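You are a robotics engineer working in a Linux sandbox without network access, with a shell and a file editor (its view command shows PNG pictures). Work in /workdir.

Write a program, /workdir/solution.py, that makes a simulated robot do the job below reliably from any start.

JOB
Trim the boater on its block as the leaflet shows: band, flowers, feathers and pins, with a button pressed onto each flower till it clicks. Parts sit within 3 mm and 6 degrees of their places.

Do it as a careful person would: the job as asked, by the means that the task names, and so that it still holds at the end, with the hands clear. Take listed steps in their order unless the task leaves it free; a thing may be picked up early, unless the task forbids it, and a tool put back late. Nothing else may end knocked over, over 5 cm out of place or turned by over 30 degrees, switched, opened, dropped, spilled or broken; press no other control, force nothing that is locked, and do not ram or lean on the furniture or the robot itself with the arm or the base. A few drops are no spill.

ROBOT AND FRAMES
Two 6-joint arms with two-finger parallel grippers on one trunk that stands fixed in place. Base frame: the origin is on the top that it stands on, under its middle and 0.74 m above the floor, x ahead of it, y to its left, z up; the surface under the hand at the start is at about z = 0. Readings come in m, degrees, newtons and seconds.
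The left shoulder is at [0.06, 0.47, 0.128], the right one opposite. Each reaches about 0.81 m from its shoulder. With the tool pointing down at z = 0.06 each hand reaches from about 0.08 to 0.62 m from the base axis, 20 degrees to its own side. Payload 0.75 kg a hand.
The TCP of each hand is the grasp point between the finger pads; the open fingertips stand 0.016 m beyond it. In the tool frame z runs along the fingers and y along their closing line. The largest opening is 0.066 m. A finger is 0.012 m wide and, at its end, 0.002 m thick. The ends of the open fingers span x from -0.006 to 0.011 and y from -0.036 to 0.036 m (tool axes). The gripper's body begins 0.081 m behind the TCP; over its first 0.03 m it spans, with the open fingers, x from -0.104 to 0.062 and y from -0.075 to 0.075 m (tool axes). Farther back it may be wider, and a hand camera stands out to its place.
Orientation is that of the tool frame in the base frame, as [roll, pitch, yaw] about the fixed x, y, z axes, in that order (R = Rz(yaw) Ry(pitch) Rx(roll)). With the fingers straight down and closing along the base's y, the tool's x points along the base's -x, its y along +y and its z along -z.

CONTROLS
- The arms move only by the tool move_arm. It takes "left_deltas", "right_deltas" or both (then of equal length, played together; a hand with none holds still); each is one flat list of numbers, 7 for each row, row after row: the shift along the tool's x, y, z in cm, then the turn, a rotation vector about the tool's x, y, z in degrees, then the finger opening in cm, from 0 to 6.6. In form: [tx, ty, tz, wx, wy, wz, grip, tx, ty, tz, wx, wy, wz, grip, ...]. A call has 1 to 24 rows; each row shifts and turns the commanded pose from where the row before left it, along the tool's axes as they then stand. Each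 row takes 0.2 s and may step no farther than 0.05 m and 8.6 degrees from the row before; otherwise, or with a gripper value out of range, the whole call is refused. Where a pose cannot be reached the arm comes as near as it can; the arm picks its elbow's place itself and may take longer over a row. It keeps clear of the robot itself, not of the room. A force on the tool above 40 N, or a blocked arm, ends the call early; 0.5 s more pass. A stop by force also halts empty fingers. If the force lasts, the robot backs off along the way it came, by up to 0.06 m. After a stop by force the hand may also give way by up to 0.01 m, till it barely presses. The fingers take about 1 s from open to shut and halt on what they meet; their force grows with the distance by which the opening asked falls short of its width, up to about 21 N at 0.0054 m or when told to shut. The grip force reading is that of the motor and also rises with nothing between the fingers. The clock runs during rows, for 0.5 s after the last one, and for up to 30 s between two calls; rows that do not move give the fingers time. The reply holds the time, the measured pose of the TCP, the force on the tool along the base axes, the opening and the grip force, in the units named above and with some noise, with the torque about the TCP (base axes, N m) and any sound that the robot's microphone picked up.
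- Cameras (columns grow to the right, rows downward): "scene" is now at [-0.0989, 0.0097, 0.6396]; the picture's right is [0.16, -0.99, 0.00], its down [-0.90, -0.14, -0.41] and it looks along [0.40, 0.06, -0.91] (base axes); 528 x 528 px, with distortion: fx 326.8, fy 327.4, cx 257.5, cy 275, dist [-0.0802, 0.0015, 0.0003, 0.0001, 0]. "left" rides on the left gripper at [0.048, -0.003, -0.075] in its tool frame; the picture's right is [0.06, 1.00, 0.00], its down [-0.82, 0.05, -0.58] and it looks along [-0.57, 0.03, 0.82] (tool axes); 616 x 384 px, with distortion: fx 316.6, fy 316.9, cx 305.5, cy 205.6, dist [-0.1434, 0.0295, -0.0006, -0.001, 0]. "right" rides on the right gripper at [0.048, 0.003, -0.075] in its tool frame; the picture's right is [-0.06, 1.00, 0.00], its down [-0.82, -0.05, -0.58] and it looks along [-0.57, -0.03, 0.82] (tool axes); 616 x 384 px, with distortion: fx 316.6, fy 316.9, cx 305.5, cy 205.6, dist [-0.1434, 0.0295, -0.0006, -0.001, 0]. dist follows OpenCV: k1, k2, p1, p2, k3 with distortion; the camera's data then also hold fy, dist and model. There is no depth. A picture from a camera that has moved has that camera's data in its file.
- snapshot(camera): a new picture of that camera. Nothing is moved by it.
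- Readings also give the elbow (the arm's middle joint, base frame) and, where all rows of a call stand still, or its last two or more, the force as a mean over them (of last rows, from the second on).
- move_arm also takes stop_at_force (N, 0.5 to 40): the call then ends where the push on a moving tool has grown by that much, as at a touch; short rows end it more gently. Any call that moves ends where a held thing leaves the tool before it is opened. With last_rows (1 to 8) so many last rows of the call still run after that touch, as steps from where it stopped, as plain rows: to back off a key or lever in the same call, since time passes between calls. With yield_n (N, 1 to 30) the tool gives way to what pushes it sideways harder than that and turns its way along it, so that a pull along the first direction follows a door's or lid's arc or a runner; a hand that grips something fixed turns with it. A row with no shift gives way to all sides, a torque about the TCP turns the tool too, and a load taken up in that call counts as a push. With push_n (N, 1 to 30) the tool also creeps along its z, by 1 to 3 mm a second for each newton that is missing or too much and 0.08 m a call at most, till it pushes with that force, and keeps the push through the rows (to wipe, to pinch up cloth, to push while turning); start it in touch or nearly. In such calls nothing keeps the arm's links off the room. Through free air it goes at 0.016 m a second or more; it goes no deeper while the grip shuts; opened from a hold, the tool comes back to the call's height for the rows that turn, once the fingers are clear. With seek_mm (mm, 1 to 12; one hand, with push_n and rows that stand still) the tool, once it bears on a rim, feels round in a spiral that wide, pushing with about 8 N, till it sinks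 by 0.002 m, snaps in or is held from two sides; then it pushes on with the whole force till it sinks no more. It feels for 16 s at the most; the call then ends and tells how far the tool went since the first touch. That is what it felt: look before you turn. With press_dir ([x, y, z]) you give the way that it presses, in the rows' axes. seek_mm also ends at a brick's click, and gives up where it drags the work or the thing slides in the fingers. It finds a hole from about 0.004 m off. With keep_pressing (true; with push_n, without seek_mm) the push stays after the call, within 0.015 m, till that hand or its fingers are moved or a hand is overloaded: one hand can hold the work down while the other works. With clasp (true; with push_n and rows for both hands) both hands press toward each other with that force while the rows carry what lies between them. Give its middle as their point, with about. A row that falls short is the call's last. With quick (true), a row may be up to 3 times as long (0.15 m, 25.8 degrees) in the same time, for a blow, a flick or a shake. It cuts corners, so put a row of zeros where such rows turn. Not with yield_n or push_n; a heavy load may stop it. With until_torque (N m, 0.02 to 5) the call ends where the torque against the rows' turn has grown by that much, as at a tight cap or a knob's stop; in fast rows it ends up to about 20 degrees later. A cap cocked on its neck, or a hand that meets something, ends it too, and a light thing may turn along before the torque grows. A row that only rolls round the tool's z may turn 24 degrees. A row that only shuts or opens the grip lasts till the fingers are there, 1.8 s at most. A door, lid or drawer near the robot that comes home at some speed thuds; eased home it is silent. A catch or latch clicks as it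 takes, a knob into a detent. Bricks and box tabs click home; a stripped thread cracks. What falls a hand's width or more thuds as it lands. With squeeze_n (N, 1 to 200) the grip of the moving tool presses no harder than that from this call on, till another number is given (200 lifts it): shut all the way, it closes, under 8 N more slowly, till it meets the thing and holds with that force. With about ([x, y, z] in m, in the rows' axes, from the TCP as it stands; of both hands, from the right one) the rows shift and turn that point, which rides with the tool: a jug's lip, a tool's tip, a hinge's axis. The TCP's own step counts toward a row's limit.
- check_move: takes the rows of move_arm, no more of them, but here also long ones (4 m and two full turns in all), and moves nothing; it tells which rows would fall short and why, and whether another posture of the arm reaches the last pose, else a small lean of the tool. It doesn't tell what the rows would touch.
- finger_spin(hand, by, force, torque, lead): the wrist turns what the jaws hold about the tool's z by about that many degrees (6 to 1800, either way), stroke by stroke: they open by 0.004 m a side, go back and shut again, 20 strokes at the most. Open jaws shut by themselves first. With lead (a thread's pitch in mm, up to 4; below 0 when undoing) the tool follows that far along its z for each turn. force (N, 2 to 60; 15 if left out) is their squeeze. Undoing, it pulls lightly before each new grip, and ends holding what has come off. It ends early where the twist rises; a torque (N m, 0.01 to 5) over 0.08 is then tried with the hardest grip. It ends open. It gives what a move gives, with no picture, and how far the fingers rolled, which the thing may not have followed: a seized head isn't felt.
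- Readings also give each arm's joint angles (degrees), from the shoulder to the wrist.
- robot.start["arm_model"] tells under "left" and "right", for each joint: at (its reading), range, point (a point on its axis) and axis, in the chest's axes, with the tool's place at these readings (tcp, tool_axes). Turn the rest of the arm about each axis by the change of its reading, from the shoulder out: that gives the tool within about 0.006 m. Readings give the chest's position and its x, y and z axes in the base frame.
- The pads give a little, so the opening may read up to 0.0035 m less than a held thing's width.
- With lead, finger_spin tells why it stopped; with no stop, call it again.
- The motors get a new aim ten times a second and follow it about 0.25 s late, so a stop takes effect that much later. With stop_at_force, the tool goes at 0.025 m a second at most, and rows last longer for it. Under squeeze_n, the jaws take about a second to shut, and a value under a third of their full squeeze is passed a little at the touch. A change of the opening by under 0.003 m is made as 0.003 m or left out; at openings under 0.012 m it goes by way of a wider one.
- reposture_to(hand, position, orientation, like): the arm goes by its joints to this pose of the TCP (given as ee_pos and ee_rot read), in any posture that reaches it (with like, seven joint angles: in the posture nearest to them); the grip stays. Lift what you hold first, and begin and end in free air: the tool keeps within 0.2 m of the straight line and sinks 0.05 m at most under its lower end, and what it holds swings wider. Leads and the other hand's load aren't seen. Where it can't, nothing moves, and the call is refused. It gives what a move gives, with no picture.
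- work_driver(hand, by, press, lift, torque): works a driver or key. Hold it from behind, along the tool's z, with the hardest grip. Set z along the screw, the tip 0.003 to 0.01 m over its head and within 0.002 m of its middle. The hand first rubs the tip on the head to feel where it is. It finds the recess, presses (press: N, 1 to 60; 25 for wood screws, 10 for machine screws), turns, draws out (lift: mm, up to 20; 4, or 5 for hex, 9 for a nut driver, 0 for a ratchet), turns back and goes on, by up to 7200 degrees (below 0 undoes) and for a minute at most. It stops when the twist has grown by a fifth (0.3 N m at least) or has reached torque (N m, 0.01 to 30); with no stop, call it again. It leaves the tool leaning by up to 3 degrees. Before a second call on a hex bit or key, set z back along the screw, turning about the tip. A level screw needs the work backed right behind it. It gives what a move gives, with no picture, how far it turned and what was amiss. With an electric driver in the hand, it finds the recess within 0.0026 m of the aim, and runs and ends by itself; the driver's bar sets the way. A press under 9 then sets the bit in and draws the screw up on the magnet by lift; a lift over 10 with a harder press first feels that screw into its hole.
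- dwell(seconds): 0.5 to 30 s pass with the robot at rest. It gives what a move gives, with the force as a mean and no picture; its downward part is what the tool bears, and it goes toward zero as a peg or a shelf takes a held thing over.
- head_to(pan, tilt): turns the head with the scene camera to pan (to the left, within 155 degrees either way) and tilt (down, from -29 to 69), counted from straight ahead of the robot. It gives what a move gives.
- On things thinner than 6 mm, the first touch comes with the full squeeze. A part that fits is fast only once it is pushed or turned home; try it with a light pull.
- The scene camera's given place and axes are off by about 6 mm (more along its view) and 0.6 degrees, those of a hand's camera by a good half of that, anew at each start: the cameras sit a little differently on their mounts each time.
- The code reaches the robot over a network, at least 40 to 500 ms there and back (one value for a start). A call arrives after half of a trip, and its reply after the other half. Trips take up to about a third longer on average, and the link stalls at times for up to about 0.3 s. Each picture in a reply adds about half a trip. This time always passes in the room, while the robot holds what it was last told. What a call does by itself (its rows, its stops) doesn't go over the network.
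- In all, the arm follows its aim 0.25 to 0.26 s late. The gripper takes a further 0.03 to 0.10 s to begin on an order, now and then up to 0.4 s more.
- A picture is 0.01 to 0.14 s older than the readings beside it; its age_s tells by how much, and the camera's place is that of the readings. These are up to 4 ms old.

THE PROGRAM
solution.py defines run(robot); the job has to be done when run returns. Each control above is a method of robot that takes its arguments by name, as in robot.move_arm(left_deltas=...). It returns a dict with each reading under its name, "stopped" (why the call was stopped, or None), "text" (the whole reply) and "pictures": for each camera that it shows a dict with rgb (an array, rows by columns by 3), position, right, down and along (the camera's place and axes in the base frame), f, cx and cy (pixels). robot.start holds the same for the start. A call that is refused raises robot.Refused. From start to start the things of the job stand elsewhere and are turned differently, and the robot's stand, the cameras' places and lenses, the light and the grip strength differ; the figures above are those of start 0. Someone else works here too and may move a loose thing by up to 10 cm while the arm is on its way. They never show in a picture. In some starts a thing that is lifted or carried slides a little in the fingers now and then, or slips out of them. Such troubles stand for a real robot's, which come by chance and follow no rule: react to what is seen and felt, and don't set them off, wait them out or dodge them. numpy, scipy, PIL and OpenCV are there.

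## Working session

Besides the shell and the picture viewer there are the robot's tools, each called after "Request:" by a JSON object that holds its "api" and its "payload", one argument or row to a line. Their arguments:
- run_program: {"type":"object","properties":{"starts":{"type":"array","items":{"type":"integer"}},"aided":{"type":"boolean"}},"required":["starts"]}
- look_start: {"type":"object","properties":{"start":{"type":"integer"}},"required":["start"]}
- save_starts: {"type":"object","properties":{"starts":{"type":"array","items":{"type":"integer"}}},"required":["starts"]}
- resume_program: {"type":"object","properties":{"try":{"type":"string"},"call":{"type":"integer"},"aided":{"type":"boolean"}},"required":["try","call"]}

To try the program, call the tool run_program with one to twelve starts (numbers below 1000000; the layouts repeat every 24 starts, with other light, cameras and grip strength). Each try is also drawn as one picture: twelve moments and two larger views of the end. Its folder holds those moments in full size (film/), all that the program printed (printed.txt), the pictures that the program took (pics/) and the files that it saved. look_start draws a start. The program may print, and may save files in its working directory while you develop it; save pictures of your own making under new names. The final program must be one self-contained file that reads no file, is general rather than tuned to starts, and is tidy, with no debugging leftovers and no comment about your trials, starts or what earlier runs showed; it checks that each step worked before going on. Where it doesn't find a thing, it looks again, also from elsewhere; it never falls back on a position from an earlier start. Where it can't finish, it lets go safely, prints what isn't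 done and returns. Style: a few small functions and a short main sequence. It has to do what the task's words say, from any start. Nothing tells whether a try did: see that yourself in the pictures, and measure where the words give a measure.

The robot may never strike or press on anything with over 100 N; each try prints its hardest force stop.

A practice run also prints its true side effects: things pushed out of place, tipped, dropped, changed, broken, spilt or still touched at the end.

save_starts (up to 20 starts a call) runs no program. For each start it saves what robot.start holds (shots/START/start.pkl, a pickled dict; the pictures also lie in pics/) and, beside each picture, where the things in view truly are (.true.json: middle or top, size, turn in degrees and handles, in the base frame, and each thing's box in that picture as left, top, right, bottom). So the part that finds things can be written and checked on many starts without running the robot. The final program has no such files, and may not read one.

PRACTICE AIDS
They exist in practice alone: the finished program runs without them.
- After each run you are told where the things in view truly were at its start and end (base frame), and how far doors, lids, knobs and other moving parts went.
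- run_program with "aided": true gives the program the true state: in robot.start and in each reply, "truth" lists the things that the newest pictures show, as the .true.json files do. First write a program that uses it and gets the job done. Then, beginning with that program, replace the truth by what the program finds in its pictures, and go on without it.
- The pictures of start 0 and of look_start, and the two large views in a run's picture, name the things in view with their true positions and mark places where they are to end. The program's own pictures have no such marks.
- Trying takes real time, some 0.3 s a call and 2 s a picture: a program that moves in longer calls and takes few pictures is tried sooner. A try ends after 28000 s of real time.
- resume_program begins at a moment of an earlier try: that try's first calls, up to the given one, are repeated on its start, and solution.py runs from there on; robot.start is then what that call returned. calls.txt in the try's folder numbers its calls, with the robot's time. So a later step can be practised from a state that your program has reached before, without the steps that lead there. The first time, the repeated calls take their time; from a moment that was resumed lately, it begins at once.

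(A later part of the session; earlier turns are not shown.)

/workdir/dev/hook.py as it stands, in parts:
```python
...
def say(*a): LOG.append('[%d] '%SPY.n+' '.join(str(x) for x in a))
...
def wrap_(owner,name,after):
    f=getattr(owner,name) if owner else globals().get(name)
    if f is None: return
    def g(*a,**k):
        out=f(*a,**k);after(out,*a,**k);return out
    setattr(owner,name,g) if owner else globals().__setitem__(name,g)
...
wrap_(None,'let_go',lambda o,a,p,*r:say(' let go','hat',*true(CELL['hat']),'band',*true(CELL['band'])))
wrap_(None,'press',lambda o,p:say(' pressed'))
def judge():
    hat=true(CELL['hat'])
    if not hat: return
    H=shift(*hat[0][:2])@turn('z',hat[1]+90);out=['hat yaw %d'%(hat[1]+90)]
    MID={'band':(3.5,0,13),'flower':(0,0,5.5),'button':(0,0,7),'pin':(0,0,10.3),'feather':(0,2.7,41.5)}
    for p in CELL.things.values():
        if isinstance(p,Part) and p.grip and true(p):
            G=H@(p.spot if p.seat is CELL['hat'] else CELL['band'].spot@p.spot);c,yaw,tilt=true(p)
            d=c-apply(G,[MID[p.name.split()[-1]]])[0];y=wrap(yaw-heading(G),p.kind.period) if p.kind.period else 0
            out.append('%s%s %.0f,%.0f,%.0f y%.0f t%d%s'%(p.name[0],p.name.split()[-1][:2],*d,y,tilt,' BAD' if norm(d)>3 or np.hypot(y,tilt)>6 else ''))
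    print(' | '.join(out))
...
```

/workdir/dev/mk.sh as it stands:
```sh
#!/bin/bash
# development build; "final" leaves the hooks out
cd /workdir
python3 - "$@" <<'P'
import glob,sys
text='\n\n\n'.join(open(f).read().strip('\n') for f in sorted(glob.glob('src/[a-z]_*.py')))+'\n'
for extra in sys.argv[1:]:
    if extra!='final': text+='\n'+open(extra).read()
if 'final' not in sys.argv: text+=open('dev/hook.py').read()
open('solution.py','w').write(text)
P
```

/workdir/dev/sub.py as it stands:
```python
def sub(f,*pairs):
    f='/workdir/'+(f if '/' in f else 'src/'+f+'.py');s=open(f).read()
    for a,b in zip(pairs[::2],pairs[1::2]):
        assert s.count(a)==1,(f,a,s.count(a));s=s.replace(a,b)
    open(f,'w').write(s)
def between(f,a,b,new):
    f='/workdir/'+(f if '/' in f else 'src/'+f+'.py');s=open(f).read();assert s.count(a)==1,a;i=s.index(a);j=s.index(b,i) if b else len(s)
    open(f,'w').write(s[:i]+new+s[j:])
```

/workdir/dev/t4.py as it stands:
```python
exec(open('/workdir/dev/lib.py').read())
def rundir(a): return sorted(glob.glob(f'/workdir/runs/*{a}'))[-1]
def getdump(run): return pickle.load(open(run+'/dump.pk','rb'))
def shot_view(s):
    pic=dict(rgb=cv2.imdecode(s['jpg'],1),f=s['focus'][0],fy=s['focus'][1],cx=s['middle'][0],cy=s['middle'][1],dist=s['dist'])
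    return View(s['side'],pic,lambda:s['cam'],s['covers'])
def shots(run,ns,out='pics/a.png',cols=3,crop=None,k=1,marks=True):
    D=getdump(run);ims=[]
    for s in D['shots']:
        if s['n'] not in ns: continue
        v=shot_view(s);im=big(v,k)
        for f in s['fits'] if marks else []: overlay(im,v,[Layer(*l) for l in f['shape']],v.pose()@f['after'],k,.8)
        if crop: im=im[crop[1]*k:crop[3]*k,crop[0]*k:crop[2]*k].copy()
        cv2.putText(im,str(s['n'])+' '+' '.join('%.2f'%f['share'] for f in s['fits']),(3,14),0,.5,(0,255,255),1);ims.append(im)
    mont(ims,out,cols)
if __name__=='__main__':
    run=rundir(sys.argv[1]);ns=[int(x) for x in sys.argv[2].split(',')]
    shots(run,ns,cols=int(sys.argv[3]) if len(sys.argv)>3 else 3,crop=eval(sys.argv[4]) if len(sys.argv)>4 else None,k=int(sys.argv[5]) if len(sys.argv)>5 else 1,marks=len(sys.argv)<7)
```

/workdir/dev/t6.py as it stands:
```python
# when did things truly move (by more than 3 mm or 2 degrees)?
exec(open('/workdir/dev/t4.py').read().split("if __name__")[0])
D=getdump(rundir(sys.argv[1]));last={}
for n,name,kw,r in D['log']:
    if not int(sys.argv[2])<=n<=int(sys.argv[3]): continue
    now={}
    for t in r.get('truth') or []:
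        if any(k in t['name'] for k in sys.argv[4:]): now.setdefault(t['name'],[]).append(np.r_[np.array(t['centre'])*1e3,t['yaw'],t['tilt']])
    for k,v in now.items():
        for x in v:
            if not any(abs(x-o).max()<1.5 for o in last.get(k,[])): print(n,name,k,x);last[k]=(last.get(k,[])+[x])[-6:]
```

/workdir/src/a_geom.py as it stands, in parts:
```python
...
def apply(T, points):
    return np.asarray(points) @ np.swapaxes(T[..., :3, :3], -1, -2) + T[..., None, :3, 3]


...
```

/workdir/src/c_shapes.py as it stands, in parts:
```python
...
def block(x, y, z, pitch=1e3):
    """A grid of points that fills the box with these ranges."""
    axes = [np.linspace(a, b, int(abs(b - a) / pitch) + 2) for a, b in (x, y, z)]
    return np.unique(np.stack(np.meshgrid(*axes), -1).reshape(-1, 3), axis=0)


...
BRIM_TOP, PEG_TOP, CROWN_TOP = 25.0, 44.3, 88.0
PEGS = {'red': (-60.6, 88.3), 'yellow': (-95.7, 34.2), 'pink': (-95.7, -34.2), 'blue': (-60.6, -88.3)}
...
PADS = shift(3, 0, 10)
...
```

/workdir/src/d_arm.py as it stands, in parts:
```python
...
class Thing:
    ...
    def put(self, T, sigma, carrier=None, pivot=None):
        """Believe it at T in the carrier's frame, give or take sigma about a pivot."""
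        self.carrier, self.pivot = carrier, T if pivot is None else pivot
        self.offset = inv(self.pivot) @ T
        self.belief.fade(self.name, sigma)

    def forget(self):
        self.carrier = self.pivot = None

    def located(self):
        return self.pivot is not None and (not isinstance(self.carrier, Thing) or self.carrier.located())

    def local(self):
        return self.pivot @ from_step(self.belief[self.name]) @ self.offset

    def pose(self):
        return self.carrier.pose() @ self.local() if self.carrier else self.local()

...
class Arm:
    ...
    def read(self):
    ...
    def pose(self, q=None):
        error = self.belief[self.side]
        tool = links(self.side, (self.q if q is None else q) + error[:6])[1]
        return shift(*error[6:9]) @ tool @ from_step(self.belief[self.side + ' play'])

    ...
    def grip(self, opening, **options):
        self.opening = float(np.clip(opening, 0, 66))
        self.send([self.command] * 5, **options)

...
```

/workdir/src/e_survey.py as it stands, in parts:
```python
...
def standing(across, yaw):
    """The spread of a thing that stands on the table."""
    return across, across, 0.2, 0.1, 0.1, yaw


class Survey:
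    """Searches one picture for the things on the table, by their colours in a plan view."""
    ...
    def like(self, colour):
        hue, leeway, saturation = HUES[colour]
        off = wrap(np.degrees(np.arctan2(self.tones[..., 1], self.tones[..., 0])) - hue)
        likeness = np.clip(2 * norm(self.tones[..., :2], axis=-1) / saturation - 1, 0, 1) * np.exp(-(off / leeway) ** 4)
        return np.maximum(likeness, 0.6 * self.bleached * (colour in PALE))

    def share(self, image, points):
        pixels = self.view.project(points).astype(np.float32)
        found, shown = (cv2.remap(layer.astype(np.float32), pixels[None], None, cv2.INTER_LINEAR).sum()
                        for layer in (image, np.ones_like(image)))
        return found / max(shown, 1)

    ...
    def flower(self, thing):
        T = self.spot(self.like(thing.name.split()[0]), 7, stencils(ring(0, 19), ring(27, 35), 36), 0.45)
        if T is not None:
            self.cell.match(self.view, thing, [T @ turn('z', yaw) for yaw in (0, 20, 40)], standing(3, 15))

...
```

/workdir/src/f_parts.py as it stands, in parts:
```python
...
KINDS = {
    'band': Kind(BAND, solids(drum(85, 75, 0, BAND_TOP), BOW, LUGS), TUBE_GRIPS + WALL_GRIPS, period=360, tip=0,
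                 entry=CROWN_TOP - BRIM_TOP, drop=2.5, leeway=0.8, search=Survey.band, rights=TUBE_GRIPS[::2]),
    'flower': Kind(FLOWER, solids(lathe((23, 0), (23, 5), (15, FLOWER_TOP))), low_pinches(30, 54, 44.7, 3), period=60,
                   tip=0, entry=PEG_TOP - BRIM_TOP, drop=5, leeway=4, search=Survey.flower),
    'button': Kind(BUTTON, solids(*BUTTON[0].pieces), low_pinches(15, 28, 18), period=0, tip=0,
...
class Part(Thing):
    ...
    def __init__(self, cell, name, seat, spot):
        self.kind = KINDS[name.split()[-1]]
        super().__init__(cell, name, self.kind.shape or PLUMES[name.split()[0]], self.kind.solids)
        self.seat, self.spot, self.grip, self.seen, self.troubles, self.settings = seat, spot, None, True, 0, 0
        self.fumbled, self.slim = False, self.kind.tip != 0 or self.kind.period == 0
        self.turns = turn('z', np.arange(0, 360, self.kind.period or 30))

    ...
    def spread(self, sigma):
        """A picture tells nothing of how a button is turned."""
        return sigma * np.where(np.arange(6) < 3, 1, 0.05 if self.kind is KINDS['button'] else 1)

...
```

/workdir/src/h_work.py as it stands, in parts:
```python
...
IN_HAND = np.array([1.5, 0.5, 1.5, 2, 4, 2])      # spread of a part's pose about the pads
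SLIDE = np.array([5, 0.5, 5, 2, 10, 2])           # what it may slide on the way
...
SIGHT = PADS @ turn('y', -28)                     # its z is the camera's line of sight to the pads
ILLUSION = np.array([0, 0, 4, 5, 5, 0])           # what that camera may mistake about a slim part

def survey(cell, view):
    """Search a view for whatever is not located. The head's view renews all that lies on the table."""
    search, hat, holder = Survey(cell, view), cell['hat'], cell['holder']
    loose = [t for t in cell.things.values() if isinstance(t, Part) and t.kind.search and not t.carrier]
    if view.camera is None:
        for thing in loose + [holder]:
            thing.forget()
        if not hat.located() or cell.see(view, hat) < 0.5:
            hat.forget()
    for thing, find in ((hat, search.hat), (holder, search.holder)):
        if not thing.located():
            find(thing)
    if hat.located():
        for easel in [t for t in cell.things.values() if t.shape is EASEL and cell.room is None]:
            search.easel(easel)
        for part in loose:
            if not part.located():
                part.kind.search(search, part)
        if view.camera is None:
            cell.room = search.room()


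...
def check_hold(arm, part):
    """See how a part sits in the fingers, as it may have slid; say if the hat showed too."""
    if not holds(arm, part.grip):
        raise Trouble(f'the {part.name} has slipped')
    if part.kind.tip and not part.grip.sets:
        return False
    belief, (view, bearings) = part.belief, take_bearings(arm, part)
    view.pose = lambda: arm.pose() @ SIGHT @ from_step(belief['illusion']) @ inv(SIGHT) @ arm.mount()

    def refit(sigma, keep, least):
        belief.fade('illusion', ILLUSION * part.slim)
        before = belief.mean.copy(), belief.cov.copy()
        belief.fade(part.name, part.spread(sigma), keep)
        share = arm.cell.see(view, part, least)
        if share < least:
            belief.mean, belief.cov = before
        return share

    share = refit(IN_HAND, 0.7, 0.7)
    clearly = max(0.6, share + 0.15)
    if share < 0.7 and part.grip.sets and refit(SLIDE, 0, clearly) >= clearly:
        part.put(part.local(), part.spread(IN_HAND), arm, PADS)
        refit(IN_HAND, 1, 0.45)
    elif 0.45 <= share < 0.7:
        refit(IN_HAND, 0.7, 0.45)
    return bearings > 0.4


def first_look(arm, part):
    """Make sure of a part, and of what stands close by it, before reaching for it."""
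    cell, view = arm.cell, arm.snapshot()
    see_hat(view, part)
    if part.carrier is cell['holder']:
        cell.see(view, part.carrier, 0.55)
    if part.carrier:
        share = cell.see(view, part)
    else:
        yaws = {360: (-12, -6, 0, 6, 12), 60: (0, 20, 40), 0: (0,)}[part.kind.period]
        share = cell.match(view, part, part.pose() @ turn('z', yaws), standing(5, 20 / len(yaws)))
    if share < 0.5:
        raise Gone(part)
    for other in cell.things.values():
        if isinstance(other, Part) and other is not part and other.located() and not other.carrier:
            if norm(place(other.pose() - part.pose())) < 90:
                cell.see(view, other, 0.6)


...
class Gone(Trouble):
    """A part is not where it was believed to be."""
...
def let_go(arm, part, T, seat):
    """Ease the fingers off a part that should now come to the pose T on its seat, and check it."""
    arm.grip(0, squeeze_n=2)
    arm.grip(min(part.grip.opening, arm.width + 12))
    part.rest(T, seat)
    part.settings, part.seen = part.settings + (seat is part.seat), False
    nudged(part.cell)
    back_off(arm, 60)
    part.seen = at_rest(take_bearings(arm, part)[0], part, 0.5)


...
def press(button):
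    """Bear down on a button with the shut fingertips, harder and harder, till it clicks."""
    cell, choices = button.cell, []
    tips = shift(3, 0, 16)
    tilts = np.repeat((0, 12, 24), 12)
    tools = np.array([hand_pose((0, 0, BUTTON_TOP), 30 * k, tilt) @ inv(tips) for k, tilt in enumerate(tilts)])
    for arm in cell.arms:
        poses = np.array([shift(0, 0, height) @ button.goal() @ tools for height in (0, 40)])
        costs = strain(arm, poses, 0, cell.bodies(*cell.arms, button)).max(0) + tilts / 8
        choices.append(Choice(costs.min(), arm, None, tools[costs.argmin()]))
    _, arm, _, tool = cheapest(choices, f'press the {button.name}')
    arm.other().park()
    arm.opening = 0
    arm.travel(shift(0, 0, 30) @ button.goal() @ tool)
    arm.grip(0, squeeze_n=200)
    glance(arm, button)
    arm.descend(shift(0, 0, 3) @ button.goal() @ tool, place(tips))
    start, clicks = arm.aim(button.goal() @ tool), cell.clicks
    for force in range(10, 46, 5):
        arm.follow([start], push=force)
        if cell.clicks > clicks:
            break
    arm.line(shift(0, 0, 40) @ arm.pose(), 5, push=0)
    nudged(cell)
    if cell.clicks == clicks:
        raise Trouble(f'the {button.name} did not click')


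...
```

```bash
cd /workdir && cp -r src dev/src_030 && python3 - <<'P'
exec(open('dev/sub.py').read())
sub('h_work',
"""    if share < 0.7 and part.grip.sets and refit(SLIDE, 0, clearly) >= clearly:
        part.put(part.local(), part.spread(IN_HAND), arm, PADS)
        refit(IN_HAND, 1, 0.45)
    elif 0.45 <= share < 0.7:
        refit(IN_HAND, 0.7, 0.45)
""","""    if share < 0.7 and not (part.grip.sets and refit(SLIDE, 0, clearly) >= clearly):
        refit(IN_HAND, 0.7, 0.45)
""",
"ILLUSION = np.array([0, 0, 4, 5, 5, 0]) ","ILLUSION = np.array([0, 0, 12, 5, 5, 0])",
"""    arm.grip(0, squeeze_n=2)
    arm.grip(min(""","""    if part.grip.squeeze > 4:
        arm.grip(0, squeeze_n=2)
    arm.grip(min(""",
"for force in range(10, 46, 5):","for force in range(5, 46, 5):",
"""        for thing in loose + [holder]:
            thing.forget()
""","""        for thing in [part for part in loose if not part.known] + [holder]:
            thing.forget()
""",
'''    """Search a view for whatever is not located. The head's view renews all that lies on the table."""''',
'''    """Search a view for whatever is not located. The head's view renews what lies on the table."""''',
"""    if share < 0.5:
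        raise Gone(part)
    for other in""","""    if share < 0.5:
        raise Gone(part)
    if part.kind is KINDS['flower'] and not part.carrier:
        check_colour(view, part)
    for other in""",
"""def first_look(arm, part):""",'''def check_colour(view, flower):
    """Sunlight bleaches the pale flowers, so from the head one may have been taken for another."""
    search, top = Survey(flower.cell, view), apply(flower.pose(), block((-14, 14), (-14, 14), (8, 8), 3))
    shares = {flower.cell[f'{colour} flower']: search.share(search.like(colour), top) for colour in PEGS}
    other = max(shares, key=shares.get)
    if shares[other] > shares[flower] + 0.3 and not other.carrier:
        other.put(flower.pose(), standing(3, 3))
        other.known = True
        raise Gone(flower)


def first_look(arm, part):''')
sub('f_parts',"entry=PEG_TOP - BRIM_TOP, drop=5,","entry=PEG_TOP - BRIM_TOP, drop=9,",
"self.fumbled, self.slim = False, self","self.known, self.fumbled, self.slim = False, False, self")
sub('dev/hook.py',"'band':(3.5,0,13)","'band':(4.7,0,13)",
"wrap_(None,'press',","""_cc=check_colour
def check_colour(view,f):
    s=Survey(f.cell,view);top=apply(f.pose(), block((-14, 14), (-14, 14), (8, 8), 3))
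    say('   colour',f.name,*['%s %.2f'%(c,s.share(s.like(c),top)) for c in PEGS]);_cc(view,f)
wrap_(None,'press',""")
P
ls runs | tr '\n' ' '; du -sh runs; df -h . | tail -1
```

```text
002_start1 004_start0 005_start0 006_start0 006_start7 007_start0 008_start12 009_start0 010_start0 011_start0 012_start0 013_start0 014_start0 015_start24 016_start26 016_start28 016_start36 016_start37 016_start40 018_start0 019_start0 020_start49 020_start52 020_start57 020_start62 021_start0 022_start49 022_start59 022_start61 022_start62 023_start61 024_start61 025_start59 026_start50 026_start58 026_start59 026_start61 027_start100 027_start101 027_start102 027_start103 027_start104 027_start50 027_start59 027_start61 028_start100 028_start103 028_start105 028_start106 028_start107 028_start108 028_start59 028_start61 029_start0 029_start7 030_start100 030_start108 030_start110 030_start111 030_start112 030_start113 030_start114 030_start115 030_start116 030_start58 2.7G	runs
/dev/vda        252G  4.4G   77G   6% /
```

```bash
cd /workdir && for r in runs/02[4-9]_start52 runs/02[0-9]_start61 runs/01*_start52 runs/01*_start61; do [ -f $r/printed.txt ] && { echo $r; cut -c1-260 $r/printed.txt | head -14; }; done; grep -l "leaves the tool\|left the tool\|has slipped\|thud" runs/*/log.txt
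```

```text
runs/022_start61
[338] The boater is trimmed.
[339] hat yaw 2 | bba 1,-2,0 y3 t0 | fpi -5,-1,-0 y0 t0 BAD | spi -5,-2,-0 y0 t0 BAD | gfe 7,-0,0 y3 t0 BAD | pfe 6,1,0 y3 t0 BAD
[339] calls 339 pictures 73 time 578.8 cpu 43
runs/023_start61
dwell w13.5 32.7 [0.3174, 0.0671, 0.0914] [0.5, -1.8, 5.2] [('band', [0.291, -0.034, 0.038], -90.0, 0), (' pin', [0.311, 0.065, 0.062], -122.0, 1), ('ater', [0.292, -0.03, 0.055], -90.0, 0)]
sq10 w13.9 11.3 [0.3174, 0.0669, 0.0914] [2.6, -3.9, 4.4] [('band', [0.291, -0.034, 0.038], -90.0, 0), (' pin', [0.311, 0.065, 0.062], -122.0, 0), ('ater', [0.292, -0.03, 0.055], -90.0, 0)]
sq5 w14.1 6.7 [0.3176, 0.0668, 0.0912] [1.8, -3.2, 4.2] [('band', [0.291, -0.034, 0.038], -90.0, 0), (' pin', [0.311, 0.065, 0.062], -122.0, 0), ('ater', [0.292, -0.03, 0.055], -90.0, 0)]
sq2 w14.3 3.8 [0.3177, 0.0666, 0.0912] [1.7, -3.0, 4.8] [('band', [0.291, -0.034, 0.038], -90.0, 0), (' pin', [0.311, 0.065, 0.062], -122.0, 1), ('ater', [0.292, -0.03, 0.055], -90.0, 0)]
1.4 w13.5 32.4 [0.3178, 0.0666, 0.0912] [-0.5, 1.1, 1.8] [('band', [0.291, -0.034, 0.038], -90.0, 0), (' pin', [0.311, 0.065, 0.062], -122.0, 1), ('ater', [0.292, -0.03, 0.055], -90.0, 0)]
1.7 w17.5 0.0 [0.3179, 0.0668, 0.0911] [0.1, 0.9, 0.8] [('band', [0.291, -0.034, 0.038], -90.0, 0), (' pin', [0.311, 0.065, 0.061], -122.0, 0), ('ater', [0.292, -0.03, 0.055], -90.0, 0)]
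2.0 w20.3 0.1 [0.3179, 0.0671, 0.0902] [1.9, -4.1, 2.4] [('band', [0.291, -0.034, 0.038], -90.0, 0), (' pin', [0.311, 0.065, 0.061], -122.0, 0), ('ater', [0.292, -0.03, 0.055], -90.0, 0)]
2.3 w23.4 0.1 [0.3178, 0.0672, 0.0901] [1.4, -1.8, 1.3] [('band', [0.291, -0.034, 0.038], -90.0, 0), (' pin', [0.311, 0.065, 0.061], -122.0, 0), ('ater', [0.292, -0.03, 0.055], -90.0, 0)]
2.6 w26.4 0.0 [0.3178, 0.0672, 0.0899] [1.5, -1.9, 2.5] [('band', [0.291, -0.034, 0.038], -90.0, 0), (' pin', [0.311, 0.065, 0.061], -122.0, 0), ('ater', [0.292, -0.03, 0.055], -90.0, 0)]
runs/024_start61
open w25.5 0.1 [0.3176, 0.0668, 0.0913] [('band', [0.292, -0.035, 0.038], -87.0, 0), (' pin', [0.305, 0.064, 0.062], -121.0, 0), ('ater', [0.292, -0.03, 0.055], -88.0, 0)]
shut w13.3 32.8 [0.3176, 0.0667, 0.0912] [('band', [0.293, -0.035, 0.038], -87.0, 0), (' pin', [0.309, 0.064, 0.062], -121.0, 6), ('ater', [0.292, -0.03, 0.055], -88.0, 0)]
open w25.3 0.1 [0.3177, 0.067, 0.0901] [('band', [0.293, -0.035, 0.038], -87.0, 0), (' pin', [0.307, 0.064, 0.061], -120.0, 0), ('ater', [0.292, -0.03, 0.055], -88.0, 0)]
shut w13.3 32.8 [0.3177, 0.067, 0.09] [('band', [0.293, -0.035, 0.038], -87.0, 0), (' pin', [0.309, 0.064, 0.062], -120.0, 6), ('ater', [0.292, -0.03, 0.055], -88.0, 0)]
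open w25.3 0.1 [0.3176, 0.0671, 0.0898] [('band', [0.293, -0.035, 0.038], -87.0, 0), (' pin', [0.307, 0.064, 0.061], -120.0, 0), ('ater', [0.292, -0.03, 0.055], -88.0, 0)]
shut w13.3 32.9 [0.3177, 0.0671, 0.0898] [('band', [0.293, -0.035, 0.038], -87.0, 0), (' pin', [0.309, 0.064, 0.062], -119.0, 6), ('ater', [0.292, -0.03, 0.055], -88.0, 0)]
open w25.3 0.1 [0.3176, 0.0672, 0.0896] [('band', [0.293, -0.035, 0.038], -87.0, 0), (' pin', [0.307, 0.064, 0.061], -119.0, 0), ('ater', [0.292, -0.03, 0.055], -88.0, 0)]
runs/026_start61
[418] the blue flower's button is not where it was; trying again
[444] the blue flower's button is not where it was; trying again
[475] the blue flower's button is not where it was; trying again
[504] the right arm cannot get there; trying again
[509] the right arm cannot get there; trying again
[510] the right arm cannot get there; trying again
[511] the right arm cannot get there; trying again
[511] the right arm cannot get there; trying again
[515] Not done: blue flower's button, band, first pin, second pin, green feather, purple feather
[516] hat yaw 1 | bba -0,-1,0 y-2 t0 | rfl 1,1,0 y-2 t0 | yfl -1,1,0 y-1 t0 | pfl 0,1,0 y0 t0 | bfl -1,1,0 y0 t0 | rbu 0,1,0 y0 t0 | ybu 0,1,0 y0 t0 | pbu -1,1,0 y0 t0
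[516] calls 516 pictures 130 time 895.4 cpu 101
runs/027_start61
[22] the band is not where it was; trying again
[77] the left arm was stopped: stopped in row 6 (left hand): the held thing left the tool; the commanded pose is now the measured one; trying again
[211] the right arm was stopped: stopped in row 3 (right hand): the force on the tool passed its limit at 67 N (the readings are from after the stop); the commanded pose is now the measured one; trying again
[214] the yellow flower has slipped; trying again
[219] there is no way to take the yellow flower; trying again
[226] there is no way to take the yellow flower; trying again
[231] there is no way to take the yellow flower; trying again
[247] the yellow flower is not where it was; trying again
[265] there is no way to take the yellow flower; trying again
[282] there is no way to take the yellow flower; trying again
[283] Not done: yellow flower, pink flower, blue flower, red flower's button, yellow flower's button, pink flower's button, blue flower's button, band, first pin, second pin, green feather, purple feather
[284] hat yaw 2 | bba -0,-1,0 y2 t0 | rfl 1,-0,0 y9 t0 BAD | yfl -0,0,0 y-26 t0 BAD
[284] calls 284 pictures 79 time 559.2 cpu 107
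runs/028_start61
[222] the right arm was stopped: stopped in row 9 (right hand): the held thing left the tool; the commanded pose is now the measured one; trying again
[231] the blue flower is not where it was; trying again
[237] the blue flower is not where it was; trying again
[242] the blue flower is not where it was; trying again
[256] the blue flower is not where it was; trying again
[270] the blue flower is not where it was; trying again
[284] the blue flower is not where it was; trying again
[298] the blue flower is not where it was; trying again
[299] Not done: blue flower, red flower, red flower's button, yellow flower, yellow flower's button, pink flower, pink flower's button, blue flower's button, band, first pin, second pin, green feather, purple feather
[300] hat yaw 0 | bba -1,-0,0 y0 t0 | rfl -0,-0,0 y0 t0 | yfl -1,-0,0 y0 t0 | pfl -1,0,0 y-1 t0 | bfl -55,-36,-24 y-27 t180 BAD
[300] calls 300 pictures 85 time 573.6 cpu 105
runs/020_start49/log.txt
runs/020_start52/log.txt
runs/020_start57/log.txt
runs/022_start59/log.txt
runs/027_start104/log.txt
runs/027_start61/log.txt
runs/028_start61/log.txt
```

```bash
cd /workdir && grep -H "left the tool\|has slipped\|thud" runs/*/log.txt | grep -v "PRINT the .* arm was" | cut -c1-170; python3 dev/t6.py 028_start61 215 232 "blue felt" 2>&1 | tail; python3 dev/t6.py 027_start61 70 82 "red felt" "band" 2>&1 | tail;  python3 dev/t6.py 020_start52 20 50 "band" 2>&1 | tail
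```

```text
runs/020_start49/log.txt:[73]   !! move_arm stopped in row 19 (left hand): the held thing left the tool; the commanded pose is now the measured one stops so far: 1, the h
runs/020_start52/log.txt:[67]   !! move_arm stopped in row 16 (left hand): the held thing left the tool; the commanded pose is now the measured one stopped in row 16 (lef
runs/020_start57/log.txt:[168]   !! move_arm stopped in row 3 (left hand): the held thing left the tool; the commanded pose is now the measured one stops so far: 1, the h
runs/022_start59/log.txt:[214]   !! move_arm heard: thud
runs/027_start104/log.txt:[153]   !! move_arm stopped in row 7 (left hand): the held thing left the tool; the commanded pose is now the 
runs/027_start61/log.txt:[77]   !! move_arm stopped in row 6 (left hand): the held thing left the tool; the commanded pose is now the 
runs/027_start61/log.txt:[214] PRINT the yellow flower has slipped; trying again
runs/028_start61/log.txt:[222]   !! move_arm stopped in row 9 (right hand): the held thing left the tool; the commanded pose is now the
215 move_arm blue felt flower [  52. -208.    6.  177.    0.]
219 move_arm blue felt flower [  51. -207.   17.  177.    1.]
220 move_arm blue felt flower [  49. -207.   79.  177.    2.]
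222 move_arm blue felt flower [ 176. -153.    6.   63.  180.]
70 move_arm navy hat band [  87.  132.   13. -175.    0.]
70 move_arm red felt flower [ 124. -158.    6. -173.    0.]
76 move_arm navy hat band [  87.  132.   22. -175.    0.]
77 move_arm navy hat band [  94.  128.   13. -173.    0.]
40 move_arm navy hat band [342. 118. 115. -90.   3.]
41 move_arm navy hat band [342. 118. 112. -90.   3.]
42 move_arm navy hat band [343. 118. 108. -90.   3.]
44 move_arm navy hat band [345. 118. 104. -89.   3.]
45 move_arm navy hat band [344. 117. 101. -89.   3.]
46 move_arm navy hat band [344. 117.  96. -89.   3.]
47 move_arm navy hat band [344. 117.  91. -89.   3.]
48 move_arm navy hat band [344. 117.  85. -89.   3.]
49 move_arm navy hat band [345. 117.  79. -89.   3.]
50 move_arm navy hat band [342. 113.  76. -90.   0.]
```

```bash
cd /workdir && dev/mk.sh && python3 -c "import ast;ast.parse(open('solution.py').read())" && rm -rf runs/00[2-9]* runs/01[0-5]*
```

```text
(no output)
```

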